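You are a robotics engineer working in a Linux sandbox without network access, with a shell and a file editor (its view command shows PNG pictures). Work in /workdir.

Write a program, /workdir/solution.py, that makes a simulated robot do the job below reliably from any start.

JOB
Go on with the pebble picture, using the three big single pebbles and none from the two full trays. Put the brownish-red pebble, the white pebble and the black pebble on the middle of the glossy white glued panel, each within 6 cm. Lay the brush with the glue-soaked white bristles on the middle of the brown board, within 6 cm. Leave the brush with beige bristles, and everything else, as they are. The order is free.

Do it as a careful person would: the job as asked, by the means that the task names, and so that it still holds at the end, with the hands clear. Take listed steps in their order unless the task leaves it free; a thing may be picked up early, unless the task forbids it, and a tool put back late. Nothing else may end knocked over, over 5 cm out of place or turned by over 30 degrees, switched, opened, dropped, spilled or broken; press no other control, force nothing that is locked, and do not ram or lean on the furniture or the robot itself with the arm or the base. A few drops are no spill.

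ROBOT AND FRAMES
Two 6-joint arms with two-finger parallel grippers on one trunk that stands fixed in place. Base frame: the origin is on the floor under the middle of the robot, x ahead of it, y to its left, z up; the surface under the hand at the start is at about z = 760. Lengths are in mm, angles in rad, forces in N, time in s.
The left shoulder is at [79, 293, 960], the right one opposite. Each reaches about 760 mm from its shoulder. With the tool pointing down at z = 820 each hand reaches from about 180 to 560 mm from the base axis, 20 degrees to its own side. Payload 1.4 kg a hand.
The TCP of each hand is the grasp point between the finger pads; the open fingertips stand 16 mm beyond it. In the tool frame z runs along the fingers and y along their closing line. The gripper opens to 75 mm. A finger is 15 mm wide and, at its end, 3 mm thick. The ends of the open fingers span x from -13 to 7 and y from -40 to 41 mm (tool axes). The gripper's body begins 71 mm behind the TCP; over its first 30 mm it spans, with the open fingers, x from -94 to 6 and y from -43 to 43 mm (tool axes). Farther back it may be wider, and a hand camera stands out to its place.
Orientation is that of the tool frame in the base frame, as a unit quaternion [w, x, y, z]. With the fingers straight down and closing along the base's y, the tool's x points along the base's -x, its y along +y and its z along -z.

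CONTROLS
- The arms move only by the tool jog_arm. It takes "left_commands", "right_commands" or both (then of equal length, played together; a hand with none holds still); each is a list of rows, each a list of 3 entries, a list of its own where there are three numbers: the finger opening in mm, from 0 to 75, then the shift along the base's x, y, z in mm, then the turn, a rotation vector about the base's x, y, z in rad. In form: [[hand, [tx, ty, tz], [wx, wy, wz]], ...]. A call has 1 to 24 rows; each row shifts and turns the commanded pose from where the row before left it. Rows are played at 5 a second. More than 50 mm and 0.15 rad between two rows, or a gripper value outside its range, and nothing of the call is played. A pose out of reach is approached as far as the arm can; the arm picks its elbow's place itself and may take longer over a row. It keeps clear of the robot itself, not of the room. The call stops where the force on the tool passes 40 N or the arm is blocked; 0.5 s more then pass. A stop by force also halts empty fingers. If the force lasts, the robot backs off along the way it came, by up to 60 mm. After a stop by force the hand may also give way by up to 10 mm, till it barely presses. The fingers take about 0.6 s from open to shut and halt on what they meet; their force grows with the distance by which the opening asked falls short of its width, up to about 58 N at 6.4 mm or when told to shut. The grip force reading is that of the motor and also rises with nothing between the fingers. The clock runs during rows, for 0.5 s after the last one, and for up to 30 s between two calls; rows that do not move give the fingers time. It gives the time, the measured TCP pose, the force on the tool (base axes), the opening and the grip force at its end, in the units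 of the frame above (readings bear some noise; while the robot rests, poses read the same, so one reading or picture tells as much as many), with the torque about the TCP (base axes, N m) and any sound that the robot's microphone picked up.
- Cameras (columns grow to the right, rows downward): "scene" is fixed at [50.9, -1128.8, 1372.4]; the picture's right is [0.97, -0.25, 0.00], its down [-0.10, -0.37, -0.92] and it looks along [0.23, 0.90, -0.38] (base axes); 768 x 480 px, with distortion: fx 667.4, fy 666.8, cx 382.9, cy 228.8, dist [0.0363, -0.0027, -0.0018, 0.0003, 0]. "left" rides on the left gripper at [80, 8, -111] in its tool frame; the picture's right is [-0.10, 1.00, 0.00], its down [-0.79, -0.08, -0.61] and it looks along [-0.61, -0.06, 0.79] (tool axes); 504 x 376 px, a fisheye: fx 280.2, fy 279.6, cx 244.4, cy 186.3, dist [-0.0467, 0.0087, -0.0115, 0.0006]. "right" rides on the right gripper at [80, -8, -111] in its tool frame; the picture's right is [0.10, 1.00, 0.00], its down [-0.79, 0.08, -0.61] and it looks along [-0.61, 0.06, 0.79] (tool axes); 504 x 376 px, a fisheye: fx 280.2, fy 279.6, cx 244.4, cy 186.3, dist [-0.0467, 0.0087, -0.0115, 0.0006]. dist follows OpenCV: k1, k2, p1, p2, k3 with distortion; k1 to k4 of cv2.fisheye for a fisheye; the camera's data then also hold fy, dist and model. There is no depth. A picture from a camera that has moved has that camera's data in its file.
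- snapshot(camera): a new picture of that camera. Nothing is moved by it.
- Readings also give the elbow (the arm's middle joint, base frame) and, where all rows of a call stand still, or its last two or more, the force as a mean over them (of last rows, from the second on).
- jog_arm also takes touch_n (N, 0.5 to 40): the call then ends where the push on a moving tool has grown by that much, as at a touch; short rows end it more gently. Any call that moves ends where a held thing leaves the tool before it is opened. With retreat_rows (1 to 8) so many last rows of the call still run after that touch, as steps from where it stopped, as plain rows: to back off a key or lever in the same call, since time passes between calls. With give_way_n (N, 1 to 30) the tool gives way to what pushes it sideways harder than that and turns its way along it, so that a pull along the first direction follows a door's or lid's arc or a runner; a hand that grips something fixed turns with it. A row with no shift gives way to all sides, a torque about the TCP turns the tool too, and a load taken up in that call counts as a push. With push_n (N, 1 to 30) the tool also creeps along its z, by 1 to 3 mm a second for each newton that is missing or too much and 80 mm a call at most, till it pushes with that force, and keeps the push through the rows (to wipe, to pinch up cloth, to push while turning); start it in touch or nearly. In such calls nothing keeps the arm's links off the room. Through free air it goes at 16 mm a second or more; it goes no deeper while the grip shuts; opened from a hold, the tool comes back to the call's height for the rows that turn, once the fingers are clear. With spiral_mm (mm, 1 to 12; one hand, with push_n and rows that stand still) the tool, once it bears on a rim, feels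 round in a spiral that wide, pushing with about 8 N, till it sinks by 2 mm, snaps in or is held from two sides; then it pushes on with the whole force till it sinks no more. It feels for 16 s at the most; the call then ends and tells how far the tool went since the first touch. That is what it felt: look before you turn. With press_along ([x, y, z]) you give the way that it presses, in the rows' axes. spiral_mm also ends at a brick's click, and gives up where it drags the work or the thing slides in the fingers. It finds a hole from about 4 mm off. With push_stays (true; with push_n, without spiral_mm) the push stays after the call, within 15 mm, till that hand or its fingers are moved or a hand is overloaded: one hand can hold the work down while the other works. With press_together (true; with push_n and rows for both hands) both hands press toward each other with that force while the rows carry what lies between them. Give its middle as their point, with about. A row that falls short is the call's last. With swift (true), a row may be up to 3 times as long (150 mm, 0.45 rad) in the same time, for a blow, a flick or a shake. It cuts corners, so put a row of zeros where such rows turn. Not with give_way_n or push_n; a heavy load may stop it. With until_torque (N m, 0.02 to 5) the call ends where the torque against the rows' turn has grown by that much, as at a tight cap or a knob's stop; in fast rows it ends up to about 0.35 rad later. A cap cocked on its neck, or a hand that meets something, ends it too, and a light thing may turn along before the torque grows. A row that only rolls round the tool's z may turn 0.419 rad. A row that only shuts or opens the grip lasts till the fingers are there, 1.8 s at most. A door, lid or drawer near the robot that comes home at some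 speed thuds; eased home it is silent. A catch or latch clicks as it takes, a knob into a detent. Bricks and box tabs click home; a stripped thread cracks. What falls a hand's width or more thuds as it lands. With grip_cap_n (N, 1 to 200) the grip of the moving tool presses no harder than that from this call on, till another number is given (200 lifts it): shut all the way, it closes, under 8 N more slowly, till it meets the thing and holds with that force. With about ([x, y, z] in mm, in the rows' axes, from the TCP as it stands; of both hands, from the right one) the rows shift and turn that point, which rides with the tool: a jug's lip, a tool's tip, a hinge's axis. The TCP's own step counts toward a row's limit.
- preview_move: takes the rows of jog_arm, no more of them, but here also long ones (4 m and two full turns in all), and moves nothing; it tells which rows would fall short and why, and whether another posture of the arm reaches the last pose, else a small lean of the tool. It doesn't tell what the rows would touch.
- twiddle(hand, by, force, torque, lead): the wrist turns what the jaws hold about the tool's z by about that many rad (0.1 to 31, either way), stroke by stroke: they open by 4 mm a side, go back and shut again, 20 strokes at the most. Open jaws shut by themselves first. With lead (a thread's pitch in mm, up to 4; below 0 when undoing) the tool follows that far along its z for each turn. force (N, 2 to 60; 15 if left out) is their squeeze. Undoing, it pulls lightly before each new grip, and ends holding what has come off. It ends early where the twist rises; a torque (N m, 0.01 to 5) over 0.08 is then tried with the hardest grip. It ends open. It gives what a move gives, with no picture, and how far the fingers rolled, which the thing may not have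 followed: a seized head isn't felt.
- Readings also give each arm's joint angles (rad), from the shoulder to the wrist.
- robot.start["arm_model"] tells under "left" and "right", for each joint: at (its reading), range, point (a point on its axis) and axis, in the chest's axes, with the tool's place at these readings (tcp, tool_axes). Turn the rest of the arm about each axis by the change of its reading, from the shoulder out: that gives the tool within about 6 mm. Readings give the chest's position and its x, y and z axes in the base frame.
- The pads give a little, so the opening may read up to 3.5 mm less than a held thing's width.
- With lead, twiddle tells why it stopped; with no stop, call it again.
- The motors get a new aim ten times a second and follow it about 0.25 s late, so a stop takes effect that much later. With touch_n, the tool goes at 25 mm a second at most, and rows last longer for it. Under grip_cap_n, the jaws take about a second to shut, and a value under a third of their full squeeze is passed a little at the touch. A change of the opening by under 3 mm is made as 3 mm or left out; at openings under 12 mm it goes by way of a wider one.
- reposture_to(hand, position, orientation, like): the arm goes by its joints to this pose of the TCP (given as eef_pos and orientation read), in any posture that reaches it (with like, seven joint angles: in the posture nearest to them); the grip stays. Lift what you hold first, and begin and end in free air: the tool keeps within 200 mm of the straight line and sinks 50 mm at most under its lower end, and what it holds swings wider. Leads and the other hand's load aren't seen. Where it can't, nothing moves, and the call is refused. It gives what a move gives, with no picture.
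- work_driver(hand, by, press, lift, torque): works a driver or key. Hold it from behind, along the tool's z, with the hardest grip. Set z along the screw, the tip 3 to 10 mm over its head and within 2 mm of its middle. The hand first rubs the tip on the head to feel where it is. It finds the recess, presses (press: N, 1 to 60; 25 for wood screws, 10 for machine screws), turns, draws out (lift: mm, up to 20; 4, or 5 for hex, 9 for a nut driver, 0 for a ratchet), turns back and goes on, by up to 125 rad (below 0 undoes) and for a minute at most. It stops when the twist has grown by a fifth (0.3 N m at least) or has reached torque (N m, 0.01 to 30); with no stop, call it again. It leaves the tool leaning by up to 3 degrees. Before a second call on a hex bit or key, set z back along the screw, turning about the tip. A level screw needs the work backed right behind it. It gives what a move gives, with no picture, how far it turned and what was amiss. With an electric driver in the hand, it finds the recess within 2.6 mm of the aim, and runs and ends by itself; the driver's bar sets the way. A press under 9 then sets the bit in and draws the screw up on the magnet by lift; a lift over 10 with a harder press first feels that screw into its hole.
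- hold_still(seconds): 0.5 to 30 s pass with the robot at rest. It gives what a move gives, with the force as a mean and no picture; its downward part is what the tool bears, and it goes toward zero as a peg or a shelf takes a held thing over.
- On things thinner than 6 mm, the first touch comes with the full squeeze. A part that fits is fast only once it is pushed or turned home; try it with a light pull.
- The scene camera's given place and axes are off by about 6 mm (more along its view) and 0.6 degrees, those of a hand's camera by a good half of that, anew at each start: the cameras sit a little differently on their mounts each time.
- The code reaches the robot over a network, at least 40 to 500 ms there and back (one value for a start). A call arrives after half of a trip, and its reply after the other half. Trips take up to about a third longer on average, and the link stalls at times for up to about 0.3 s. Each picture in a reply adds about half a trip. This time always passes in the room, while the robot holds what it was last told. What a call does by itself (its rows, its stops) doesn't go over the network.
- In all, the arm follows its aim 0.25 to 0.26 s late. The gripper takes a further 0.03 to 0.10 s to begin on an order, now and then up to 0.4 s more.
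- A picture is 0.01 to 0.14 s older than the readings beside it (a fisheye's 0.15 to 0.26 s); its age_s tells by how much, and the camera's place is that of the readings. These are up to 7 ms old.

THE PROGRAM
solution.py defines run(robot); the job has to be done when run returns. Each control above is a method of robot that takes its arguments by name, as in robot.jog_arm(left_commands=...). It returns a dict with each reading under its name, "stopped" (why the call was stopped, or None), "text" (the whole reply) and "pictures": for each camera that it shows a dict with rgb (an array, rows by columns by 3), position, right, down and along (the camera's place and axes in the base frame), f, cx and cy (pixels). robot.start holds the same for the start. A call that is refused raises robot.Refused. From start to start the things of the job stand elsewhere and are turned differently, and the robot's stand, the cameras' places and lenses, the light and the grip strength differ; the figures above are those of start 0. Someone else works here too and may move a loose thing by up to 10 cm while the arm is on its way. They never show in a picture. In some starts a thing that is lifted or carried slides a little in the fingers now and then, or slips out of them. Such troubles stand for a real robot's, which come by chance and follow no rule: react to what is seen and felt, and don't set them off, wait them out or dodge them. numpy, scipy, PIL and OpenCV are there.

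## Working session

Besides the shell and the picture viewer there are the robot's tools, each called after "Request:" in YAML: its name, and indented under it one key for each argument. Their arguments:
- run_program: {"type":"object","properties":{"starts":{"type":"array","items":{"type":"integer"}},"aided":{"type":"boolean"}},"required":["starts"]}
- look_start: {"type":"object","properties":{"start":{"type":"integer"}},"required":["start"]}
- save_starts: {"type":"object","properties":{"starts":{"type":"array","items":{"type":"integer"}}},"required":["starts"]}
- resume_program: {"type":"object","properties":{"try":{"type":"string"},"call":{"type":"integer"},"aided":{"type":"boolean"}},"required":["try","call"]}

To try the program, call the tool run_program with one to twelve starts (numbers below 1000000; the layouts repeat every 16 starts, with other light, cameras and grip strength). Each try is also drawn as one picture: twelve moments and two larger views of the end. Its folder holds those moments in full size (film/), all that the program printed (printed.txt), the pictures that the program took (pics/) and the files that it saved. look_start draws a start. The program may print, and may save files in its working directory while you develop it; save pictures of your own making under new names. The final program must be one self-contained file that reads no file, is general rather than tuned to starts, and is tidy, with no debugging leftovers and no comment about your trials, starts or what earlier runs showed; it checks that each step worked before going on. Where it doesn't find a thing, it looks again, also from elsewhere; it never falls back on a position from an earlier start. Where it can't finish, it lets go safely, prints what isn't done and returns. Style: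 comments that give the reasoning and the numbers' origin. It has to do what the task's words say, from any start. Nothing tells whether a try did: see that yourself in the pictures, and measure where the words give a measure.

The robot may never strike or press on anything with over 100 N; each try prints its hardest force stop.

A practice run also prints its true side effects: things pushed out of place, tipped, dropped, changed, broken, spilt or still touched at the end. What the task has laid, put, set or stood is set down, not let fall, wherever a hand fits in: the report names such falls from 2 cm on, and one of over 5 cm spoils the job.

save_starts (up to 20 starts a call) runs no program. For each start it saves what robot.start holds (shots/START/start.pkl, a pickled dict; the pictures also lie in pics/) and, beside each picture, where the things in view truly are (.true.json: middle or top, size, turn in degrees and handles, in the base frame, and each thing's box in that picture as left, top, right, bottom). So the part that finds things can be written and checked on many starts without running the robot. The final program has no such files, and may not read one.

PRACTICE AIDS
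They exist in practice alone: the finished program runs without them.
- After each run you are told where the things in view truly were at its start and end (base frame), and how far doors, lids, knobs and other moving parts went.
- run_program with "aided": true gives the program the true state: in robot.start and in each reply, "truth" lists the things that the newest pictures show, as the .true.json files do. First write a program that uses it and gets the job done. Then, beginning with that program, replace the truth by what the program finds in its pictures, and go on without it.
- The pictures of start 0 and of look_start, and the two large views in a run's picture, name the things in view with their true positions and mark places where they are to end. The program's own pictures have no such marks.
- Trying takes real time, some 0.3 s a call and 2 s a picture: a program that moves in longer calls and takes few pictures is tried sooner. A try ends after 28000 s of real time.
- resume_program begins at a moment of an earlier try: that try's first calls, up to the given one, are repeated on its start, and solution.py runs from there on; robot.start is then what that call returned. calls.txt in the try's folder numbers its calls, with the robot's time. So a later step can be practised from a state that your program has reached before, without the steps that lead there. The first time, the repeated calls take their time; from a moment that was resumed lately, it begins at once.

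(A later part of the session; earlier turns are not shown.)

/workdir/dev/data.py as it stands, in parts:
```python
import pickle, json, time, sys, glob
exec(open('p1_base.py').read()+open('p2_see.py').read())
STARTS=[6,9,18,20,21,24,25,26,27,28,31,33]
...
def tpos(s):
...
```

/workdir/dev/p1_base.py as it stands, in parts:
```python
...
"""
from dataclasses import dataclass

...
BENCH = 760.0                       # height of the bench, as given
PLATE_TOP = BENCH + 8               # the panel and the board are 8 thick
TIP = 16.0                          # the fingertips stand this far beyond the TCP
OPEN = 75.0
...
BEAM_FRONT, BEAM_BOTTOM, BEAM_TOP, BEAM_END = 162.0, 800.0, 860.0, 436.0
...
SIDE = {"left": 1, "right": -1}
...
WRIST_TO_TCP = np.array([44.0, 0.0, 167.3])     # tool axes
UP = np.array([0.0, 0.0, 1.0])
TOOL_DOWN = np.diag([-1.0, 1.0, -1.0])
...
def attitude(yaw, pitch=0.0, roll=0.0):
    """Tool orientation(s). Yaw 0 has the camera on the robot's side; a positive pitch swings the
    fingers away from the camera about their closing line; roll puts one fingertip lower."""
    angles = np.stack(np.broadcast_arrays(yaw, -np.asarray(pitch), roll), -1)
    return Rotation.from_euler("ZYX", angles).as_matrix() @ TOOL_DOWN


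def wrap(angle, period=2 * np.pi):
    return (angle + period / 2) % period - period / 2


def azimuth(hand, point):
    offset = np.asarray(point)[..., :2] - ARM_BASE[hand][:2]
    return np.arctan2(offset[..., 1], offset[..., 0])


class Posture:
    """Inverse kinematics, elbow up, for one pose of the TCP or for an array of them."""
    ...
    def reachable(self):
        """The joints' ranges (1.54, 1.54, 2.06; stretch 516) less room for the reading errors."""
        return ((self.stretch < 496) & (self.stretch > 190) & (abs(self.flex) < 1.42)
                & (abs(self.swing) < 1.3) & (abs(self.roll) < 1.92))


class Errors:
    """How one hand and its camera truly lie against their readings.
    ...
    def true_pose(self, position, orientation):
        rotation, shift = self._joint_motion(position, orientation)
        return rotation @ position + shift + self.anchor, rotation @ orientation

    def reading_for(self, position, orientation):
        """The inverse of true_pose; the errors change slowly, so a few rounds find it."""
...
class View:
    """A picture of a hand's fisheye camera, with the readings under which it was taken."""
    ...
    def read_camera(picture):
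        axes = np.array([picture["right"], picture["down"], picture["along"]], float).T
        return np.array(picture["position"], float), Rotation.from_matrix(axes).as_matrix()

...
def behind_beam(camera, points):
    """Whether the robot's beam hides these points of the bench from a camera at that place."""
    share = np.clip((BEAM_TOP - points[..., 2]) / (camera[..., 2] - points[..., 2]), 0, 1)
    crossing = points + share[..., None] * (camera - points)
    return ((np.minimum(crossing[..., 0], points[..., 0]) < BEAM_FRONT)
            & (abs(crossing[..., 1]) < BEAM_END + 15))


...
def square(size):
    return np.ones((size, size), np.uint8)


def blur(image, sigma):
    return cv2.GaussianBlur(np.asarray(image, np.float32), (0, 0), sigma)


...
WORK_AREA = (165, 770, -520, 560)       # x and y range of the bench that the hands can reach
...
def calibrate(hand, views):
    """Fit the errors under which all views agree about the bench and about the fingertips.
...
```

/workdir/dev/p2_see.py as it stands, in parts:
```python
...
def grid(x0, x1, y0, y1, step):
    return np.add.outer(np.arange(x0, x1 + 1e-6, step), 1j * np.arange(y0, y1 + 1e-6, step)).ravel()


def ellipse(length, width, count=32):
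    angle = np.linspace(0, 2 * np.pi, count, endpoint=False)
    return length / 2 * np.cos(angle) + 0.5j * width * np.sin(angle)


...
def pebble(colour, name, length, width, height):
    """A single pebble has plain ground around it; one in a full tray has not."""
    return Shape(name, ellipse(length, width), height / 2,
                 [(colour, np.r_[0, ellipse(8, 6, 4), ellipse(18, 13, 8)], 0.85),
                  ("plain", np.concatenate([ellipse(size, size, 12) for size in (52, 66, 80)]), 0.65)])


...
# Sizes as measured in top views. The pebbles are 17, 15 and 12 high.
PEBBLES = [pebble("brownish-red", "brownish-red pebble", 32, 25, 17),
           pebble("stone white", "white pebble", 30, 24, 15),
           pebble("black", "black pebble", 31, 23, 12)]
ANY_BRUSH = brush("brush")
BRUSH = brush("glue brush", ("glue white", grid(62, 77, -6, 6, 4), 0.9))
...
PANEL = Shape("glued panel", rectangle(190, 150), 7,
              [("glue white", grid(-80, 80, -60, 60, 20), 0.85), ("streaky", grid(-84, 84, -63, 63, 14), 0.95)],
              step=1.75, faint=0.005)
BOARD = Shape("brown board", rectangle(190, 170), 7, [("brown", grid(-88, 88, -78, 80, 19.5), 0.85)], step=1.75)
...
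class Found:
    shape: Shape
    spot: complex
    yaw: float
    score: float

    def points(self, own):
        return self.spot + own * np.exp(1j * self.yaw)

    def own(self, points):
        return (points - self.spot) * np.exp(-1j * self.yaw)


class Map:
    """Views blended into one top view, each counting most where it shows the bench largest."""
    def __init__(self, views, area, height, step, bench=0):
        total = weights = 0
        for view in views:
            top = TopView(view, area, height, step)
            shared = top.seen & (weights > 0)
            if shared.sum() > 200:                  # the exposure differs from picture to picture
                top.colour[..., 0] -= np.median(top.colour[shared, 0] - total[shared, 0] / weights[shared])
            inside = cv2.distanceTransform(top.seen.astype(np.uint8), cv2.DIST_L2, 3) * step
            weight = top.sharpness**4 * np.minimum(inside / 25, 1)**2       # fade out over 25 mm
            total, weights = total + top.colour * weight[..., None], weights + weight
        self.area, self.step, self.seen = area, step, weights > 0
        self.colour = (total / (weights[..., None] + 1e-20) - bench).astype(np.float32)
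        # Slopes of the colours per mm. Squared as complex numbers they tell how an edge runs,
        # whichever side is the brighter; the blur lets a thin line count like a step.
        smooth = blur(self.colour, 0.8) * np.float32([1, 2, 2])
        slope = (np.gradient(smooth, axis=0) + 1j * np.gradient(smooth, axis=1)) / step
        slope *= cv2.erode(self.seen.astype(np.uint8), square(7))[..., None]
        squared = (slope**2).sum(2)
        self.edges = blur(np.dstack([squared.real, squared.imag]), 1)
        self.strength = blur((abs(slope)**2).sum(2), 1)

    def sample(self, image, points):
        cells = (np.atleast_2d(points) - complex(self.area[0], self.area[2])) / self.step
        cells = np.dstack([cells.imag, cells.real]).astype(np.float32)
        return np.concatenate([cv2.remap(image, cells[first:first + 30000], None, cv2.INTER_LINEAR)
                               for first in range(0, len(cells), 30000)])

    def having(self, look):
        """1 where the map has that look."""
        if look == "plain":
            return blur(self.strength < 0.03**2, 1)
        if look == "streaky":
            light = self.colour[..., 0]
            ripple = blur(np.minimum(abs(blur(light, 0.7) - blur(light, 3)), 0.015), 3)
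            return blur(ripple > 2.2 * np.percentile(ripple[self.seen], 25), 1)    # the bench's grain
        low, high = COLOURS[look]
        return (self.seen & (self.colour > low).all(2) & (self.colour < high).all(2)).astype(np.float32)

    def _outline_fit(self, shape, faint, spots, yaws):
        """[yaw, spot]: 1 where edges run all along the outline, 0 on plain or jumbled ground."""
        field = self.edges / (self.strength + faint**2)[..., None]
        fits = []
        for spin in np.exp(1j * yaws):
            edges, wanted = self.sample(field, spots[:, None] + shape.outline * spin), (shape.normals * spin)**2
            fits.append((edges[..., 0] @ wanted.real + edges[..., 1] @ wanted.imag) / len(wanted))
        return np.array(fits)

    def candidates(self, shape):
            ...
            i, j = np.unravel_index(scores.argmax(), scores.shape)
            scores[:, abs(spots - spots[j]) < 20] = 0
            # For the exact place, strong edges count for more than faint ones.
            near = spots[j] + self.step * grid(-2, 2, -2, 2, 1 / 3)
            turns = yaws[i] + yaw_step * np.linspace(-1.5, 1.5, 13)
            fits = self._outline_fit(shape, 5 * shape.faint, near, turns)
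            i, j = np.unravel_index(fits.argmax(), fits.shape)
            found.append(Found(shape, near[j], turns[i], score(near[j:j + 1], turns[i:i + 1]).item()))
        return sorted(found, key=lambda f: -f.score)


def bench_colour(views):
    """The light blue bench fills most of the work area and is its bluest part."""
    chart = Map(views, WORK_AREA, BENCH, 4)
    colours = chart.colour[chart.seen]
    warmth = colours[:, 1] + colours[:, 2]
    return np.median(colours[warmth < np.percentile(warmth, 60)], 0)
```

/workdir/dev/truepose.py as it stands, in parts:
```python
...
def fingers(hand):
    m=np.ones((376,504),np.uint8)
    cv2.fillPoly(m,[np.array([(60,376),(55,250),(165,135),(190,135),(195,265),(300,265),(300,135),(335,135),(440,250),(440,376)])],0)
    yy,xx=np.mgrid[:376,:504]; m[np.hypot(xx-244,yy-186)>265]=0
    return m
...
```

View /tmp/m.png

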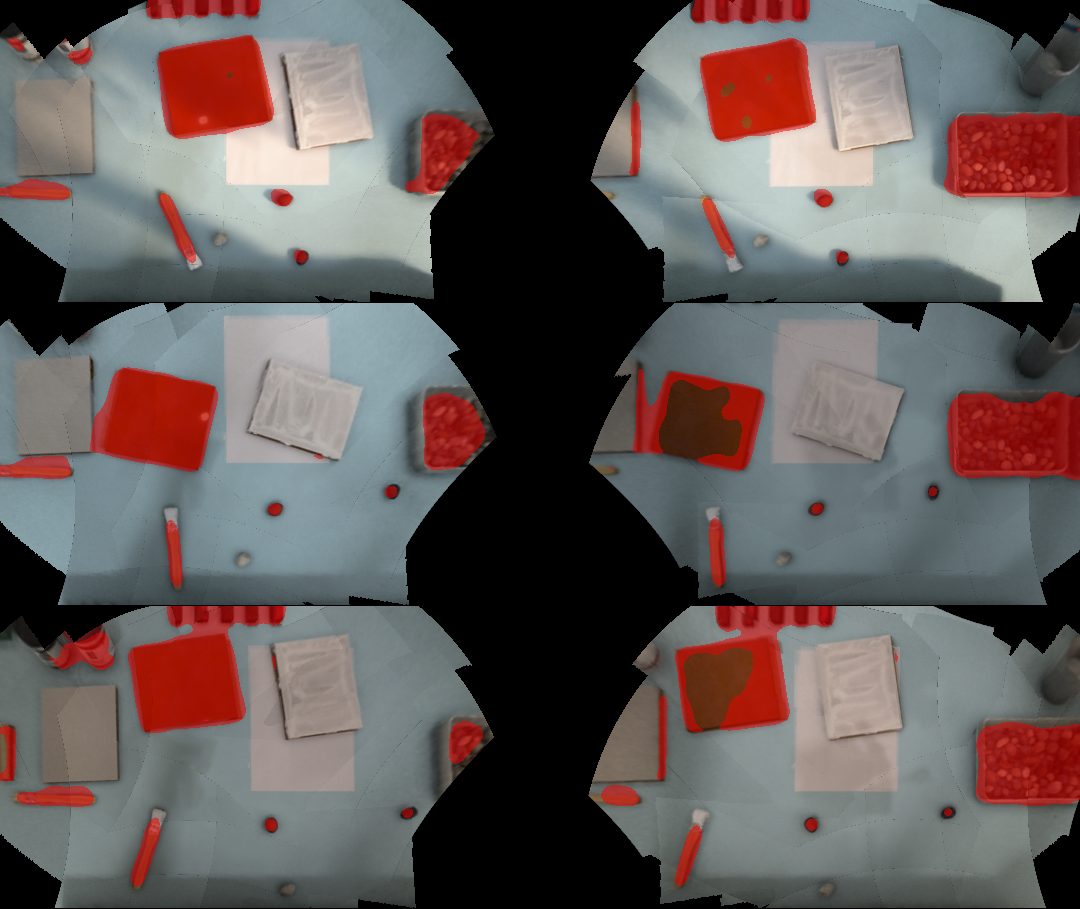

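```bash
cd /workdir/dev; export OMP_NUM_THREADS=1; python - <<'E'
s=open('p2_see.py').read()
def rep(a,b):
    global s
    assert a in s,a
    s=s.replace(a,b)
rep('''            return blur(self.strength < 0.03**2, 1)
''','''            return blur(np.maximum(self.strength < 0.03**2, self.having("brown")), 1)   # brown is grainy
''')
rep('''            ripple = blur(np.minimum(abs(blur(light, 0.7) - blur(light, 3)), 0.015), 3)
            return blur(ripple > 2.2 * np.percentile(ripple[self.seen], 25), 1)    # the bench's grain
''','''            ripple = blur(np.minimum(abs(blur(light, 1) - blur(light, 3.5)), 0.015), 3)
            return blur(ripple > 0.0055, 1)         # grain gives up to 0.004, the glue about 0.009
''')
rep('("streaky", grid(-84, 84, -63, 63, 14), 0.95)','("streaky", grid(-84, 84, -63, 63, 14), 0.7)')
rep('''        fits = []
        for spin in np.exp(1j * yaws):
            edges, wanted = self.sample(field, spots[:, None] + shape.outline * spin), (shape.normals * spin)**2
            fits.append((edges[..., 0] @ wanted.real + edges[..., 1] @ wanted.imag) / len(wanted))
        return np.array(fits)
''','''        field, fits = np.dstack([field, self.strength > 0]), []
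        for spin in np.exp(1j * yaws):
            edges, wanted = self.sample(field, spots[:, None] + shape.outline * spin), (shape.normals * spin)**2
            shown = np.maximum(edges[..., 2].sum(1), 0.8 * len(wanted))     # a fifth may be hidden
            fits.append((edges[..., 0] @ wanted.real + edges[..., 1] @ wanted.imag) / shown)
        return np.array(fits)
''')
rep('''        slope *= cv2.erode(self.seen.astype(np.uint8), square(7))[..., None]
        squared = (slope**2).sum(2)
        self.edges = blur(np.dstack([squared.real, squared.imag]), 1)
        self.strength = blur((abs(slope)**2).sum(2), 1)
''','''        squared, inner = (slope**2).sum(2), cv2.erode(self.seen.astype(np.uint8), square(7))
        self.edges = blur(np.dstack([squared.real, squared.imag]) * inner[..., None], 1) * inner[..., None]
        self.strength = blur((abs(slope)**2).sum(2) * inner, 1) * inner
''')
rep('''        return sorted(found, key=lambda f: -f.score)

''','''        return sorted(found, key=lambda f: -f.score)

    def clutter(self):
        """Points of the jumbled patches over 4 cm wide: the trays, the pots, the stacks."""
        jumbled = (blur(1 - self.having("plain"), 14 / self.step) > 0.55).astype(np.uint8)
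        jumbled = cv2.morphologyEx(jumbled, cv2.MORPH_OPEN, square(int(40 / self.step)))
        points = grid(*self.area, 6)
        return points[self.sample(jumbled, points[:, None])[:, 0] > 0]


def find(shape, views, bench, around=None, ground=BENCH):
    """Where the views show a thing that lies at the height ground, or None. With around it is
    sought only as far from there as someone may have moved it."""
    area = WORK_AREA
    if around is not None:
        reach = shape.radius + 125
        area = (around.real - reach, around.real + reach, around.imag - reach, around.imag + reach)
    chart = Map(views, area, ground + shape.height, shape.step, bench)
    candidates = chart.candidates(shape)
    if shape is WHITE:          # a brush's bristles or ferrule would pass for it
        for brush in chart.candidates(ANY_BRUSH):
            candidates = [c for c in candidates if brush.score < 0.5 or abs(brush.own(c.spot) - 58) > 24]
    # Things in full view score 0.7 to 0.97, the best of their look-alikes up to about 0.6.
    return candidates[0] if candidates and candidates[0].score > 0.64 else None

''')
rep('''PEBBLES = [pebble("brownish-red", "brownish-red pebble", 32, 25, 17),
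           pebble("stone white", "white pebble", 30, 24, 15),
           pebble("black", "black pebble", 31, 23, 12)]
''','''RED = pebble("brownish-red", "brownish-red pebble", 32, 25, 17)
WHITE = pebble("stone white", "white pebble", 30, 24, 15)
BLACK = pebble("black", "black pebble", 31, 23, 12)
PEBBLES = (RED, WHITE, BLACK)
''')
open('p2_see.py','w').write(s)
E
cat > p3_plan.py <<'E'


# ---------------------------------------------------------------------------------------------
# Choosing poses: many are tried at once, and the cheapest that the arm can take wins

CLUTTER_TOP = BENCH + 48        # the pots, which are higher than the trays
LIFT = 32.0                     # 15 over the highest pebble, and too low for a slip to do harm
CLEAR_OF_BEAM = BEAM_FRONT + 135        # from here on, the hand may turn any way


def hand_points(opening):
    """Points on the outside of a hand in tool axes: the fingers' edges, its body and its camera."""
    edges = [((7, 0, TIP), (7, 0, -52)), ((7, 3, TIP), (7, 25, -52)), ((-5, 0, TIP), (-45, 0, -34)),
             ((-5, 3, TIP), (-45, 14, -34)), ((-45, 14, -34), (-94, 5, -54)), ((-45, 14, -34), (-20, 25, -66))]
    finger = np.concatenate([np.linspace(a, b, 7) for a, b in edges]) + [0, opening / 2, 0]
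    body = [(x, y, z) for x in (-94, -44, 6) for y in (-43, 0, 43) for z in (-71, -101)]
    camera = [(x, y, z) for x in (45, 78, 108) for y in (-22, 22) for z in (-108, -138)]
    return np.concatenate([finger, finger * [1, -1, 1], body, camera])


def room_to_robot(points):
    """Least distance of each set of points [..., n, 3] from the beam and from what stands on it."""
    x, y, z = np.moveaxis(points, -1, 0)
    outside = np.stack([x - BEAM_FRONT, abs(y) - BEAM_END, np.maximum(BEAM_BOTTOM - z, z - BEAM_TOP)])
    beam = np.linalg.norm(np.maximum(outside, 0), axis=0) + np.minimum(outside.max(0), 0)
    posts = np.hypot(x - 60, np.minimum(abs(y), abs(abs(y) - 300))) - 50
    return np.minimum(beam, posts).min(-1)


class Poses:
    """Candidate poses of one hand, with what each would cost."""

    def __init__(self, hand, position, orientation, opening):
        self.position, self.orientation = position, orientation
        self.points = position[:, None] + hand_points(opening) @ np.swapaxes(orientation, 1, 2)
        arm = Posture(hand, position, orientation)
        room = room_to_robot(self.points)
        # Near the ends of its joints' ranges the arm sags and answers less finely.
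        self.cost = np.maximum((arm.stretch - 440) / 56, 0)**2 + (arm.roll / 1.9)**4
        self.cost += np.maximum((14 - room) / 4, 0)**2
        self.cost[~arm.reachable() | (room < 4)] = np.inf

    def best(self):
        """Index of the cheapest pose, or None if there is no possible one."""
        return int(self.cost.argmin()) if np.isfinite(self.cost.min()) else None


class Obstacles:
    """Heights of what lies on the bench, in cells of 2 mm."""

    def __init__(self, things, clutter):
        x0, x1, y0, y1 = WORK_AREA
        self.origin = complex(x0 - 200, y0 - 200)
        self.heights = np.zeros(((x1 - x0 + 400) // 2, (y1 - y0 + 400) // 2), np.float32)
        self.heights[self._cells(clutter)] = CLUTTER_TOP
        self.heights = cv2.dilate(self.heights, square(9))      # out to the trays' rims
        for thing in sorted(things, key=lambda t: t.top):
            rows, columns = self._cells(thing.points(thing.shape.corners))
            cv2.fillPoly(self.heights, [np.c_[columns, rows].astype(np.int32)], thing.top)

    def _cells(self, points):
        cells = (points - self.origin) / 2
        return (np.clip(np.rint(cells.real).astype(int), 0, self.heights.shape[0] - 1),
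                np.clip(np.rint(cells.imag).astype(int), 0, self.heights.shape[1] - 1))

    def near(self, points, margin):
        """The greatest height within margin of each point."""
        size = 2 * round(margin / 2) + 1
        disc = cv2.getStructuringElement(cv2.MORPH_ELLIPSE, (size, size))
        return cv2.dilate(self.heights, disc)[self._cells(points)]

    def cost(self, points):
        """For each set of points [m, n, 3]: more the nearer it comes to an obstacle."""
        flat = points[..., 0] + 1j * points[..., 1]
        return sum(price * (self.near(flat, margin) > points[..., 2]).any(1)
                   for margin, price in ((10, 1), (6, 3), (4, 6), (0, 30)))


def combinations(*values):
    return [array.ravel() for array in np.meshgrid(*values, indexing="ij")]


def jaw_opening(shape):
    """About 12 mm of room on either side of a pebble or of the brush's neck."""
    return 38.0 if shape is BRUSH else 48.0


def tip_gap(shape):
    """How far the fingertips stay over the ground: enough to keep them out of the glue, yet
    below the widest part of the flattest pebble (6) and of the brush's handle (4)."""
    return 1.0 if shape is BRUSH else 2.5


def holding_poses(hand, shape, spots, ground, yaw, pitch, roll):
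    """Poses in which the tool's axis runs through a thing that rests at spots."""
    orientation = attitude(yaw, pitch, roll)
    tips = np.array([(x, y * jaw_opening(shape) / 2, TIP) for x in (7, -5) for y in (-1, 1)])
    over_middle = tip_gap(shape) - (orientation[:, 2] @ tips.T).min(1) - shape.height
    middle = np.c_[spots.real, spots.imag, np.full(len(spots), ground + shape.height)]
    position = middle + orientation[:, :, 2] * (over_middle / orientation[:, 2, 2])[:, None]
    return Poses(hand, position, orientation, jaw_opening(shape))


PITCHES = np.radians([-24, -16, -8, 0, 8, 16, 22, 28, 34, 40])


def plan_grip(hand, thing, obstacles):
    """The ways to take a thing, and the pitch of each. A pebble is best taken across its width;
    the brush must be, by its neck, near its centre of mass and well away from the glue."""
    if thing.shape is BRUSH:
        turns, along = np.radians([0, 180]), [5.0, -10.0, 22.0]
    else:
        turns, along = np.radians(np.arange(0, 360, 12)), [0.0]
    turns, along, pitch, roll = combinations(turns, along, PITCHES, [0, -0.1, 0.1])
    poses = holding_poses(hand, thing.shape, thing.points(along), thing.ground, thing.yaw + turns, pitch, roll)
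    poses.cost += 4 * np.sin(turns)**2 + (along / 25)**2 + (pitch / 0.4)**2 + (roll / 0.06)**2
    poses.cost += obstacles.cost(poses.points)
    raised = [poses.points + height * UP for height in (LIFT / 2, LIFT)]
    poses.cost[room_to_robot(np.concatenate(raised, 1)) < 4] = np.inf
    return poses, pitch


def plan_release(hand, shape, aim, ground, pitches, obstacles):
    """The ways to set a thing down at aim or up to 20 mm short of it, and the pitch of each."""
    heading = azimuth(hand, [aim.real, aim.imag])
    rolls = [0, -0.14, 0.14, -0.28, 0.28] if shape is BRUSH else [0]
    short, yaw, pitch, roll = combinations([0, 10, 20], np.radians(np.arange(-105, 106, 15)), pitches, rolls)
    spots = aim - short * np.exp(1j * heading)
    poses = holding_poses(hand, shape, spots, ground, heading + yaw, pitch, roll)
    poses.cost += (short / 12)**2 + (pitch / 0.6)**2 + (roll / 0.2)**2 + obstacles.cost(poses.points)
    return poses, pitch


def plan_look(hand, thing, like):
    """A pose, turned as nearly as may be to like, whose camera shows the thing clear of the
    fingers. The picture begins about straight along the tool's axis from the camera, 80 mm off
    that axis, so a large thing is put farther off and towards the fingers' side."""
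    radius = thing.shape.radius
    yaw, pitch, farther = combinations(np.radians(np.arange(0, 360, 10)), PITCHES[1:-1], [0, 30])
    orientation = attitude(yaw, pitch)
    in_tool = np.c_[np.full(len(yaw), min(0, 55 - radius)), 0 * yaw, 70 + 0.75 * radius + farther]
    position = [thing.spot.real, thing.spot.imag, thing.top] - (orientation @ in_tool[..., None])[..., 0]
    poses = Poses(hand, position, orientation, OPEN)
    poses.cost += Rotation.from_matrix(orientation @ like.T).magnitude() + (pitch / 0.3)**2 + farther / 60
    rim = thing.points(thing.shape.outline * (1 + 8 / radius))
    camera = position + orientation @ [80, 0, -111]
    poses.cost += 30 * behind_beam(camera[:, None], np.c_[rim.real, rim.imag, np.full(len(rim), thing.top)]).mean(1)
    return poses
E
python - <<'E'
s=open('p2_see.py').read()
s=s.replace('''    score: float

    def points''','''    score: float
    ground: float = BENCH       # height of what it lies on

    @property
    def top(self):
        return self.ground + self.shape.height + (1 if self.shape in (PANEL, BOARD) else self.shape.height)

    def points''')
s=s.replace('''    return candidates[0] if candidates and candidates[0].score > 0.64 else None
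''','''    return replace(candidates[0], ground=ground) if candidates and candidates[0].score > 0.64 else None
''')
open('p2_see.py','w').write(s)
s=open('p1_base.py').read().replace('from dataclasses import dataclass','from dataclasses import dataclass, replace')
open('p1_base.py','w').write(s)
s=open('data.py').read().replace("open('p2_see.py').read())","open('p2_see.py').read()+open('p3_plan.py').read())")
open('data.py','w').write(s)
E
git mv 2>/dev/null; mv p3_arm.py p4_arm.py
cat > c11.py <<'E'
from data import *
def ang(R):
    y,p,r=Rotation.from_matrix(R@TOOL_DOWN).as_euler('ZYX',degrees=True); return '%4d %3d %3d'%(round(y),round(-p),round(r))
for s in range(16):
    D=tpos(s); F={sh:Found(sh,*D[sh.name],1) for sh in (*PEBBLES,BRUSH,PANEL,BOARD)}
    line='%2d'%s
    t0=time.process_time()
    for sh in (*PEBBLES,BRUSH):
        h='left' if sh is BRUSH else 'right'
        ob=Obstacles([f for k,f in F.items() if k is not sh],np.array([],complex))
        g,gp=plan_grip(h,F[sh],ob)
        if sh is BRUSH:
            r,rp=plan_release(h,sh,F[BOARD].spot,PLATE_TOP,PITCHES,ob)
            g.cost+=np.array([r.cost[rp==p].min() for p in gp]); i=g.best()
            r.cost[rp!=gp[i]]=np.inf; k=r.best()
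        i=g.best(); l=plan_look(h,F[sh],g.orientation[i]); j=l.best()
        line+=' |%s c%4.1f L%4.1f'%(ang(g.orientation[i]),g.cost[i],l.cost[j])
    line+=' ->%s c%.1f'%(ang(r.orientation[k]),r.cost[k])
    p=F[PANEL].spot; p=p+15*np.exp(1j*azimuth('right',[p.real,p.imag]))
    r,_=plan_release('right',RED,p,PLATE_TOP,PITCHES,ob); k=r.best(); line+=' P%s c%.1f'%(ang(r.orientation[k]),r.cost[k])
    for h,sh in(('right',PANEL),('left',BOARD)):
        l=plan_look(h,F[sh],TOOL_DOWN); j=l.best(); line+=' L%s'%(ang(l.orientation[j]) if j is not None else None)
    print(line)
print(time.process_time()-t0)
E
python c11.py
```

```text
 0 | 112   0   0 c 0.2 L 0.2 |  69   0   0 c 0.0 L 0.2 | -32   0   0 c 0.1 L 0.1 | -38   8   0 c 0.2 L 0.1 -> -50   8   0 c0.1 P  18  16   0 c0.3 L   0   8   0 L   0   0   0
 1 |  55   0   0 c 0.0 L 0.1 | 102   0   0 c 0.0 L 0.1 |  26   0   0 c 0.0 L 0.1 | -93   0   0 c 1.1 L 0.3 -> -94   0   8 c0.9 P  18  28   0 c0.7 L  10   8   0 L   0   8   0
 2 |  40   0   0 c 0.0 L 0.0 |  46   0   0 c 0.0 L 0.1 |   5  -8   0 c 2.3 L 1.5 |-110  16   0 c 1.3 L 0.4 -> -15  16   0 c0.6 P  26  16   0 c0.2 L   0   8   0 L   0   8   0
 3 |  26   0   0 c 0.0 L 0.1 |  -1   8   0 c 0.2 L 0.5 |  87   0   0 c 0.2 L 0.1 |  93   0   0 c 0.6 L 0.4 -> -94   0   0 c0.3 P  22  16   0 c0.2 L   0   8   0 L   0   0   0
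 4 | 102   0   0 c 0.0 L 0.1 | 102   0   0 c 0.1 L 0.1 |  25   0   0 c 0.0 L 0.1 |  57  28   0 c 3.5 L 0.7 -> -17  28   0 c1.6 P  18  34   0 c1.1 L  10  16   0 L -10  16   0
 5 | 126   0   0 c 0.2 L 0.3 | 121   8   0 c 0.4 L 0.2 |  -3   0   0 c 0.0 L 0.1 |   5   0   0 c 0.7 L 0.1 -> -98   0   0 c0.6 P  27  34   0 c1.0 L  10  16   0 L   0   8   0
 6 | 109   0   0 c 0.1 L 0.1 |   5   0   0 c 0.1 L 0.4 |  26   0   0 c 0.0 L 0.1 | -21  -8   0 c 2.2 L 0.1 ->  94  -8  -8 c2.0 P  22  34   0 c1.3 L  10  16   0 L   0  16   0
 7 | 138   0   0 c 0.3 L 0.3 | 109   8   0 c 0.3 L 0.4 |  81   0   0 c 0.0 L 0.0 |  50   0   0 c 0.9 L 0.1 -> -85   0   8 c0.8 P  29  34   0 c1.2 L  10  16   0 L   0   8   0
 8 | 102   8   0 c 0.2 L 0.2 | 120   8   0 c 0.4 L 0.2 | -31   0   0 c 0.0 L 0.0 | -90   8   0 c 0.7 L 0.2 ->  28   8   0 c0.5 P  22  28   0 c0.9 L   0  16   0 L   0   8   0
 9 | 108   0   0 c 0.1 L 0.1 | 126   8   0 c 0.4 L 0.9 | -23   0   0 c 0.2 L 0.2 |  25  -8   0 c 2.4 L 0.2 ->  88  -8  -8 c2.2 P  21  34   0 c1.0 L  10  16   0 L   0  16   0
10 |   5   0   0 c 0.0 L 0.1 | -38  -8   0 c 0.9 L 0.7 | -68   0   0 c 0.2 L 0.2 | -18  -8   0 c 3.0 L 0.1 ->-116  -8   8 c2.8 P  22  40   0 c1.5 L  10  16   0 L   0  16   0
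11 | -39   0   0 c 0.2 L 0.2 |  63   8   0 c 0.5 L 0.8 |  16 -16   0 c 0.5 L 0.4 | -33  -8   0 c 1.9 L 0.1 ->  92  -8  -8 c1.7 P  27  28   0 c0.7 L  10   8   0 L   0   8   0
12 |  72   0   0 c 0.0 L 0.0 | -36   0   0 c 0.2 L 0.3 |  12   0   0 c 0.0 L 0.0 | -83  -8  -6 c 3.7 L 0.2 -> -93  -8   0 c0.2 P  21  34   0 c1.1 L  10  16   0 L   0   0   0
13 | 102   0   0 c 0.0 L 0.0 |  45   0   0 c 0.0 L 0.2 |  63  -8   0 c 0.2 L 0.3 | -46  -8   0 c 2.2 L 0.2 ->  96  -8  -8 c2.0 P  24  28   0 c0.7 L  10   8   0 L   0  16   0
14 |  44   0   0 c 0.0 L 0.1 |  63   8   0 c 0.3 L 0.6 |  36   0   0 c 0.0 L 0.1 |  58  -8   0 c 0.7 L 0.3 ->  72  -8   0 c0.5 P  25  16   0 c0.2 L   0   8   0 L   0   0   0
15 | -65   0   0 c 0.2 L 0.2 | 126   0   0 c 0.2 L 0.5 |  53   0   0 c 0.0 L 0.1 |  40   0   0 c 1.2 L 0.1 ->-111   0   8 c1.1 P  20  22   0 c0.6 L   0   8   0 L   0   8   0
0.16292555500000017
```

```bash
cd /workdir/dev; export OMP_NUM_THREADS=1; cat > p4_arm.py <<'E'


# ---------------------------------------------------------------------------------------------
# Moving an arm

GRIP_FORCE = 30.0       # a hundred times the weight of a pebble or the brush
TOUCH_FORCE = 4.0       # just above the changes of the joints' friction during a slow move


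class Arm:
    """One arm, spoken to in true poses. Every move is reckoned from the latest reading, so a
    stop or the joints' friction leaves no lasting error."""

    def __init__(self, robot, hand):
        self.robot, self.hand = robot, hand
        self.errors = Errors(hand)
        self.bench = None               # the bench's colour in this hand's camera
        self.jaws = OPEN                # the opening last asked for
        self._note(robot.start)
        place, axes = View.read_camera(robot.start["pictures"][hand])
        self.mount = (self.read_orientation.T @ (place - self.read_position), self.read_orientation.T @ axes)

    def _note(self, reply):
        w, x, y, z = reply[self.hand + "_orientation"]
        self.read_orientation = Rotation.from_quat([x, y, z, w]).as_matrix()
        self.read_position = np.array(reply[self.hand + "_eef_pos"], float)
        self.opening = reply[self.hand + "_opening"]
        self.stopped = reply["stopped"]

    @property
    def position(self):
        return self.errors.true_pose(self.read_position, self.read_orientation)[0]

    @property
    def orientation(self):
        return self.errors.true_pose(self.read_position, self.read_orientation)[1]

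    @property
    def holding(self):
        """Empty jaws shut to 0; the thinnest thing, the brush on its edge, reads over 4."""
        return self.jaws == 0 and self.opening > 4

    def _play(self, rows, **options):
        for first in range(0, len(rows), 24):
            self._note(self.robot.jog_arm(**{self.hand + "_commands": rows[first:first + 24]}, **options))
            if self.stopped:
                break
        return not self.stopped

    def _angles(self, position, orientation):
        """Yaw, pitch and roll, the yaw counted the way round that the roll joint can go."""
        yaw, pitch, roll = Rotation.from_matrix(orientation @ TOOL_DOWN).as_euler("ZYX")
        heading = azimuth(self.hand, position - orientation @ WRIST_TO_TCP)
        return np.array([heading + wrap(yaw - heading), -pitch, roll])

    def _way(self, position, orientation, stride):
        """Poses along a straight line, at most stride apart, eased so that a load is not jerked."""
        start, start_angles = self.position, self._angles(self.position, self.orientation)
        shift, swing = position - start, self._angles(position, orientation) - start_angles
        # Easing makes the fastest row 1.5 times the mean one; a row may turn by 0.15 at most.
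        count = int(np.ceil(1.5 * max(np.linalg.norm(shift) / stride, abs(swing).sum() / 0.13, 0.1)))
        t = np.arange(1, count + 1)[:, None] / count
        t = t * t * (3 - 2 * t)
        return start + t * shift, attitude(*(start_angles + t * swing).T)

    def _rows(self, positions, orientations):
        rows, p, r = [], self.read_position, self.read_orientation
        for pose in zip(positions, orientations):
            next_p, next_r = self.errors.reading_for(*pose)
            rows.append([self.jaws, (next_p - p).tolist(), Rotation.from_matrix(next_r @ r.T).as_rotvec().tolist()])
            p, r = next_p, next_r
        return rows

    def _rest(self):
        return [[self.jaws, [0, 0, 0], [0, 0, 0]]]

    def move(self, position, orientation=None, stride=40, within=None):
        """Go there; with within, repeat until the friction leaves less than that. False if stopped."""
        position = np.array(position, float)
        orientation = self.orientation if orientation is None else orientation
        for _ in range(5):
            if not self._play(self._rows(*self._way(position, orientation, stride)) + self._rest()):
                return False
            if within is None or np.linalg.norm(self.position - position) < within:
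                break
        return True

    def travel(self, position, orientation, stride=40, within=None):
        """Like move, but where the straight way would graze the beam, turn only well before it."""
        positions, orientations = self._way(np.array(position, float), orientation, 10)
        points = positions[:, None] + hand_points(self.opening) @ np.swapaxes(orientations, 1, 2)
        if room_to_robot(points).min() < 12:
            for p, r in ((self.position, self.orientation), (position, orientation)):
                if not self.move([max(p[0], CLEAR_OF_BEAM), p[1], p[2]], r, stride):
                    return False
        return self.move(position, orientation, stride, within)

    def feel_down(self, lowest):
        """Sink slowly until something is touched (True) or the TCP has come down to lowest."""
        start = self.position
        depths = np.arange(2.5, max(start[2] - lowest, 0) + 3, 2.5)
        return not self._play(self._rows(start - depths[:, None] * UP, [self.orientation] * len(depths)),
                              touch_n=TOUCH_FORCE)

    def ease_up(self, gap):
        """Rise by about gap from a touch. The joints only follow after some 3 mm of command."""
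        floor = self.position[2]
        for step in (2.5, 1.5, 1.5, 1.5, 1.5, 1.5, 1.5):
            self._play([[self.jaws, [0, 0, step], [0, 0, 0]]] + self._rest())
            if self.position[2] > floor + gap - 0.6:
                break

    def set_jaws(self, opening):
        self.jaws = float(opening)
        self._play(self._rest(), grip_cap_n=GRIP_FORCE)
        self._play(self._rest() * 2)

    def look(self):
        picture = self.robot.snapshot(camera=self.hand)["pictures"][self.hand]
        return View(picture, self.mount, self.opening, self.errors)
E
cat > p5_job.py <<'E'


# ---------------------------------------------------------------------------------------------
# The job

GOALS = {RED: PANEL, WHITE: PANEL, BLACK: PANEL, BRUSH: BOARD}
ON_GOAL = 50.0          # the job's 60, less the error of measuring it
# Poses (x, y, z, yaw, pitch) of the left hand for its survey; the right hand's are mirrored. The
# first three look along the beam, which would hide the near strip from any other side; the rest
# differ in height, reach and turn, so that each joint's error shows.
SURVEY = [(300, 330, 985, -1.57, 0), (300, 170, 985, -1.57, 0), (290, 20, 965, -1.57, 0), (330, 130, 980, 0, 0),
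          (430, 130, 890, 0, 0), (470, 170, 890, -1.7, 0), (490, 120, 880, -0.4, 0.3)]
PARKED = (300, 400, 980)        # high and to its own side, out of the other arm's way


def flat(position):
    return complex(position[0], position[1])


def angles_between(orientations, orientation):
    return Rotation.from_matrix(orientations @ orientation.T).magnitude()


class Job:
    def __init__(self, robot):
        self.arms = {hand: Arm(robot, hand) for hand in SIDE}
        self.known = {}                     # shape: where it was last seen or left
        self.clutter = np.array([], complex)
        self.bad_grips = {shape: [] for shape in GOALS}

    # ---- looking

    def park(self, arm):
        place = np.array(PARKED) * [1, SIDE[arm.hand], 1]
        if np.linalg.norm(arm.position - place) > 40:
            arm.travel([*arm.position[:2], max(arm.position[2], 880)], arm.orientation)
            arm.travel(place, TOOL_DOWN)

    def use(self, hand):
        """That arm, once the other one is out of its way."""
        self.park(self.arms["left" if hand == "right" else "right"])
        return self.arms[hand]

    def ground_at(self, spot):
        for plate in (self.known.get(PANEL), self.known.get(BOARD)):
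            if plate:
                own, corner = plate.own(spot), plate.shape.corners[0]
                if abs(own.real) < corner.real and abs(own.imag) < corner.imag:
                    return PLATE_TOP
        return BENCH

    def obstacles(self, but):
        return Obstacles([thing for shape, thing in self.known.items() if shape is not but], self.clutter)

    def recognise(self, arm, shape, views, around=None):
        """Find a thing in views and note its place. What it lies on decides the plane of the map."""
        movable = shape in GOALS
        ground = self.ground_at(around) if movable and around is not None else BENCH
        thing = find(shape, views, arm.bench, around, ground)
        if thing and movable and self.ground_at(thing.spot) != ground:
            thing = find(shape, views, arm.bench, thing.spot, self.ground_at(thing.spot)) or thing
        if thing:
            self.known[shape] = thing
        return thing

    def survey(self, hand, shapes):
        """Photograph the bench, learn the hand's errors from it, and return the shapes not seen."""
        arm, side, views = self.use(hand), SIDE[hand], []
        arm.set_jaws(OPEN)
        arm.travel([*arm.position[:2], max(arm.position[2], 880)], arm.orientation)
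        for x, y, z, yaw, pitch in SURVEY:
            arm.travel([x, y * side, z], attitude(yaw * side, pitch))
            views.append(arm.look())
        if arm.bench is None:
            arm.errors, agreeing = calibrate(hand, views)
            arm.bench = bench_colour(views)
            self.clutter = np.r_[self.clutter, Map(views, WORK_AREA, BENCH + 10, 2, arm.bench).clutter()]
        return [shape for shape in shapes if not self.recognise(arm, shape, views)]

    def inspect(self, arm, shape, like=None):
        """Look closely where a thing should be, from up to three sides. Returns it, or None."""
        thing, views = self.known[shape], []
        poses = plan_look(arm.hand, thing, arm.orientation if like is None else like)
        arm.set_jaws(OPEN)
        while len(views) < 3 and (i := poses.best()) is not None:
            arm.travel(poses.position[i], poses.orientation[i])
            views.append(arm.look())
            seen = self.recognise(arm, shape, views[-1:], thing.spot)
            if seen or (len(views) > 1 and (seen := self.recognise(arm, shape, views, thing.spot))):
                return seen
            poses.cost[angles_between(poses.orientation, poses.orientation[i]) < 0.9] = np.inf
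        del self.known[shape]
        return None

    def search(self, shape):
        """Make sure that a thing's place is known, by new surveys if need be."""
        for hand in ("left", "right") if shape in (BRUSH, BOARD) else ("right", "left"):
            if shape not in self.known:
                self.survey(hand, [shape])
        return shape in self.known

    # ---- deciding

    def on_goal(self, shape):
        thing, goal = self.known.get(shape), self.known.get(GOALS[shape])
        return bool(thing and goal) and abs(thing.spot - goal.spot) < ON_GOAL

    def aim(self, hand, shape):
        """The brush goes to the very middle. The pebbles go to a triangle 28 from it, which
        leaves room for the fingers; its far corners come first, so that none is reached over."""
        middle = self.known[GOALS[shape]].spot
        if shape is BRUSH:
            return middle
        outward = np.exp(1j * azimuth(hand, [middle.real, middle.imag]))
        others = [self.known[other].spot for other in PEBBLES if other is not shape and other in self.known]
        places = middle + 28 * outward * np.exp(1j * np.radians([60, -60, 180, 120, -120, 0]))
        return max(places, key=lambda place: min([abs(place - other) for other in others] + [40]))

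    def meeting_place(self, obstacles):
        """A free spot between the arms, for a thing that no hand can both take and deliver."""
        places = grid(300, 380, -60, 60, 20)
        return min(places, key=lambda place: (obstacles.near(place + ellipse(90, 90), 30).max(), abs(place.imag)))

    def plan(self, shape, hands=tuple(SIDE)):
        """The cheapest (hand, pose of the grip, pose of the release), or None."""
        obstacles, plans = self.obstacles(shape), []
        for detour in (False, True):
            for hand in hands:
                aim = self.meeting_place(obstacles) if detour else self.aim(hand, shape)
                grips, grip_pitch = plan_grip(hand, self.known[shape], obstacles)
                for orientation in self.bad_grips[shape]:
                    grips.cost += 3 * (angles_between(grips.orientation, orientation) < 0.3)
                releases, pitch = plan_release(hand, shape, aim, self.ground_at(aim), PITCHES, obstacles)
                # A pebble may be set down tilted; the long brush has to stay level.
                for grip_mask, mask in ([(grip_pitch == p, pitch == p) for p in PITCHES] if shape is BRUSH else [(True, True)]):
                    costs = np.where(grip_mask, grips.cost, np.inf), np.where(mask, releases.cost, np.inf)
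                    i, k = costs[0].argmin(), costs[1].argmin()
                    plans.append((costs[0][i] + costs[1][k], hand, grips.pose(i), releases.pose(k)))
            best = min(plans, key=lambda plan: plan[0])
            if np.isfinite(best[0]):
                return best[1:]
        return None

    # ---- handling

    def take(self, arm, shape, position, orientation):
        """Grip a thing from above and lift it. False, with the hand open again, if that failed."""
        thing = self.known[shape]
        arm.set_jaws(jaw_opening(shape))
        if not arm.travel(position + LIFT * UP, orientation, stride=25, within=3):
            return False
        # A last look: it may have been moved while the hand came down.
        seen = self.recognise(arm, shape, [arm.look()], thing.spot)
        if seen and abs(seen.spot - thing.spot) > 6:
            return False
        arm.move(position + 8 * UP, orientation, stride=10, within=2)
        # The ground is felt for, as the height is known to 3 mm only. A touch well above it means
        # that a finger has come down on something.
        floor = position[2] - tip_gap(shape)
        touched = arm.feel_down(floor - 10)
        if touched and arm.position[2] < floor + 6:
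            arm.ease_up(tip_gap(shape))
            arm.set_jaws(0)
            # The widths between the pads, which give by up to 3.5.
            low, high = (7, 22) if shape is BRUSH else (10, 33)
            if low < arm.opening < high:
                arm.move(arm.position + LIFT * UP, stride=12, within=4)
                return True
        self.bad_grips[shape].append(orientation)
        self.let_go(arm)
        return False

    def let_go(self, arm):
        """Open just enough to clear what is between the fingers, and rise."""
        arm.set_jaws(min(max(arm.opening, 20) + 14, OPEN))
        arm.move(arm.position + LIFT * UP, stride=12)

    def deliver(self, arm, shape, position, orientation):
        """Carry a held thing there and set it down. Wherever it ends, its likely place is noted."""
        above = position + LIFT * UP
        for _ in range(3):
            if not arm.holding or arm.travel(above, orientation, stride=25, within=4):
                break
        if arm.holding:
            arm.move(position + 12 * UP, orientation, stride=10, within=2.5)
        if arm.holding:
            arm.feel_down(BENCH + TIP - 4)
        spot = flat(arm.position + 8 * arm.orientation[:, 2])
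        self.known[shape] = Found(shape, spot, 0, 0, self.ground_at(spot))
        self.let_go(arm)

    def check(self, arm, shape):
        """See anew where a thing and its goal lie."""
        for each in (shape, GOALS[shape]):
            if each in self.known:
                self.inspect(arm, each)

    def move(self, shape):
        """One attempt to bring a thing to its goal."""
        if not (self.search(shape) and self.search(GOALS[shape]) and (plan := self.plan(shape))):
            return
        hand, (_, orientation), _ = plan
        arm, expected = self.use(hand), self.known[shape].spot
        seen = self.inspect(arm, shape, orientation)
        # A thing that has been moved is seen at a slant; the next attempt looks at it squarely.
        if not seen or abs(seen.spot - expected) > 25 or not (plan := self.plan(shape, [hand])):
            return
        _, grip, release = plan
        if self.take(arm, shape, *grip):
            self.deliver(arm, shape, *release)
            self.check(arm, shape)

    def run(self):
        self.survey("left", [PANEL, BOARD, *GOALS])
        self.survey("right", [PANEL, *PEBBLES])
        for shape in GOALS:
            for _ in range(7):
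                if not self.on_goal(shape):
                    self.move(shape)
        for arm in self.arms.values():
            self.park(arm)


def run(robot):
    job = Job(robot)
    job.run()
    for shape, goal in GOALS.items():
        if not job.on_goal(shape):
            print(f"Not done: the {shape.name} was not seen on the middle of the {goal.name}.")
E
python - <<'E'
s=open('p3_plan.py').read()
s=s.replace('''    def best(self):''','''    def pose(self, index):
        return self.position[index], self.orientation[index]

    def best(self):''')
open('p3_plan.py','w').write(s)
E
cat > dbg.py <<'E'


# ======== debugging wrapper (development only)
import pickle, time
_LOG=open('log.txt','w'); _V=[]; _T=[0.]; _N=[0]
def _w(*a):
    print('%6.1f #%3d'%(_T[0],_N[0]),*a,file=_LOG); _LOG.flush()
def _ang(R):
    y,p,r=Rotation.from_matrix(R@TOOL_DOWN).as_euler('ZYX',degrees=True); return '(%d %d %d)'%(round(y),round(-p),round(r))
_f=lambda v:'['+' '.join('%.1f'%x for x in v)+']'
_note=Arm._note
def _n(self,reply):
    _note(self,reply); _T[0]=reply['clock']; self.force=reply[self.hand+'_force']; self.gf=reply[self.hand+'_grip_force']
    if self.stopped: _w('     stop',self.hand,self.stopped)
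    for k in reply:
        if 'sound' in k or 'hear' in k: _w('     SOUND',reply[k])
Arm._note=_n
def _wrapm(name):
    fn=getattr(Arm,name)
    def g(self,*a,**k):
        n=_N[0]; r=fn(self,*a,**k)
        extra='err '+_f(self.position-a[0]) if name=='move' else str(np.round(a,1))
        _w('   ',self.hand[0],name,extra,'n',_N[0]-n,'->',r,_f(self.position),_ang(self.orientation),'op %.1f gf %.0f'%(self.opening,self.gf),'F',_f(self.force)); return r
    setattr(Arm,name,g)
for _m in('move','feel_down','ease_up','set_jaws'): _wrapm(_m)
_look=Arm.look
def _l(self):
    v=_look(self); _V.append((self.hand,v)); _w('    look',len(_V)-1); return v
Arm.look=_l
_find=find
def find(shape,views,bench,around=None,ground=BENCH):
    r=_find(shape,views,bench,around,ground)
    _w('  find',shape.name,[i for i,(h,v) in enumerate(_V) if any(v is u for u in views)],ground,None if around is None else np.round(around),'=>',r and '%.1f %.1f yaw %d score %.2f'%(r.spot.real,r.spot.imag,np.degrees(r.yaw),r.score)); return r
def _wrapj(name):
    fn=getattr(Job,name)
    def g(self,*a,**k):
        _w(name.upper(),*[x.name if isinstance(x,Shape) else x if isinstance(x,str) else '' for x in a]); r=fn(self,*a,**k)
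        if name=='take' and not r: _w('TAKE FAILED'); _E.append('takefail:'+a[1].name[:5])
        if name=='inspect' and not r: _w('INSPECT FAILED'); _E.append('unseen:'+a[1].name[:5])
        if name in('move','survey'): _E.append(name[0]+':'+(a[0].name[:5] if name=='move' else a[0][0]))
        return r
    setattr(Job,name,g)
_E=[]
for _m in('survey','inspect','take','deliver','move'): _wrapj(_m)
_init=Job.__init__; _J=[]
def _i(self,robot): _init(self,robot); _J.append(self)
Job.__init__=_i
_run=run
class _R:
    def __init__(s,r): s._r=r; s.start=r.start; s.Refused=r.Refused
    def __getattr__(s,k):
        def g(**kw):
            _N[0]+=1
            r=getattr(s._r,k)(**kw)
            for line in r['text'].splitlines():
                if any(w in line.lower() for w in('sound','thud','heard','short','slid','slip')): _w('     TEXT',line[:200])
            return r
        return g
def run(robot):
    try: _run(_R(robot))
    finally:
        J=_J[0]
        pickle.dump(dict(views=[(h,v.lens,v.mount,v.opening) for h,v in _V],errors={h:a.errors.values for h,a in J.arms.items()},bench={h:a.bench for h,a in J.arms.items()},
            known={s.name:(t.spot,t.yaw,t.score,t.ground) for s,t in J.known.items()}),open('log.pkl','wb'))
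        print(' '.join(_E),'t=%d'%_T[0])
E
cat > mk.sh <<'E'
cd /workdir/dev; cat p1_base.py p2_see.py p3_plan.py p4_arm.py p5_job.py > final.py
if [ "$1" = final ]; then cp final.py ../solution.py; else cat final.py dbg.py $1 > ../solution.py; fi
python -m py_compile ../solution.py && wc -l final.py
E
bash mk.sh
```

```text
1063 final.py
```

Request:
run_program:
  starts: [0]

```text
start 0: the program ran to its end; ended at 427 s after 281 calls; force stops 0; side effects: none; picture: runs/006_start0/film.png
truly, at the start (base frame, mm): large veined round pebble middle [320.0, -117.0, 768.0], turned -68.0 degrees; glued panel top [521.0, -152.0, 768.0], turned 137.0 degrees; large chipped pebble middle [227.0, 85.0, 767.0], turned -111.0 degrees; large veined round pebble middle [240.0, -167.0, 766.0], turned 148.0 degrees; glue brush middle [299.0, 225.0, 764.0], turned 142.0 degrees; brown board top [488.0, 144.0, 768.0], turned 8.0 degrees; painted board middle [489.0, 139.0, 764.0], turned 8.0 degrees; paint brush middle [385.0, 399.0, 764.0], turned 88.0 degrees; bare panel middle [515.0, 350.0, 764.0], turned -88.0 degrees; glued panel middle [523.0, -154.0, 764.0], turned 137.0 degrees; paper sheet middle [550.0, -100.0, 760.0], its own corners [[402.0, 5.0, 760.0], [401.0, -205.0, 761.0], [698.0, -205.0, 761.0], [699.0, 5.0, 760.0]], 100% lying open; veined round pebble middle [391.0, -390.0, 767.0], turned 66.0 degrees; small veined angular pebble middle [415.0, -380.0, 767.0], turned 22.0 degrees; chipped pebble middle [406.0, -390.0, 768.0], turned 111.0 degrees; large angular pebble middle [429.0, -391.0, 771.0], turned -136.0 degrees; round pebble middle [400.0, -406.0, 769.0], turned -29.0 degrees
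truly, at the end (base frame, mm): large veined round pebble middle [529.0, -126.0, 777.0], turned 176.0 degrees; glued panel top [521.0, -152.0, 768.0], turned 137.0 degrees; large chipped pebble middle [226.0, 84.0, 767.0], turned -116.0 degrees; large veined round pebble middle [540.0, -172.0, 774.0], turned -120.0 degrees; glue brush middle [491.0, 145.0, 772.0], turned -171.0 degrees; brown board top [488.0, 144.0, 768.0], turned 8.0 degrees; paint brush middle [385.0, 399.0, 764.0], turned 88.0 degrees; veined round pebble middle [391.0, -390.0, 767.0], turned 66.0 degrees; round pebble middle [400.0, -406.0, 769.0], turned -29.0 degrees; speckled round pebble middle [399.0, -423.0, 767.0], turned -142.0 degrees; small veined round pebble middle [399.0, -437.0, 767.0], turned -80.0 degrees; chipped pebble middle [406.0, -390.0, 768.0], turned 111.0 degrees; speckled round pebble middle [400.0, -455.0, 767.0], turned 147.0 degrees; round pebble middle [395.0, -474.0, 770.0], turned 125.0 degrees; speckled long pebble middle [412.0, -429.0, 766.0], turned 34.0 degrees; small veined angular pebble middle [415.0, -380.0, 767.0], turned 22.0 degrees
Not done: the white pebble was not seen on the middle of the glued panel.
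s:l s:r m:brown takefail:white m:white takefail:white m:white takefail:white m:white takefail:white m:white takefail:white m:white takefail:white m:white takefail:white m:white m:black m:glue  t=426
```

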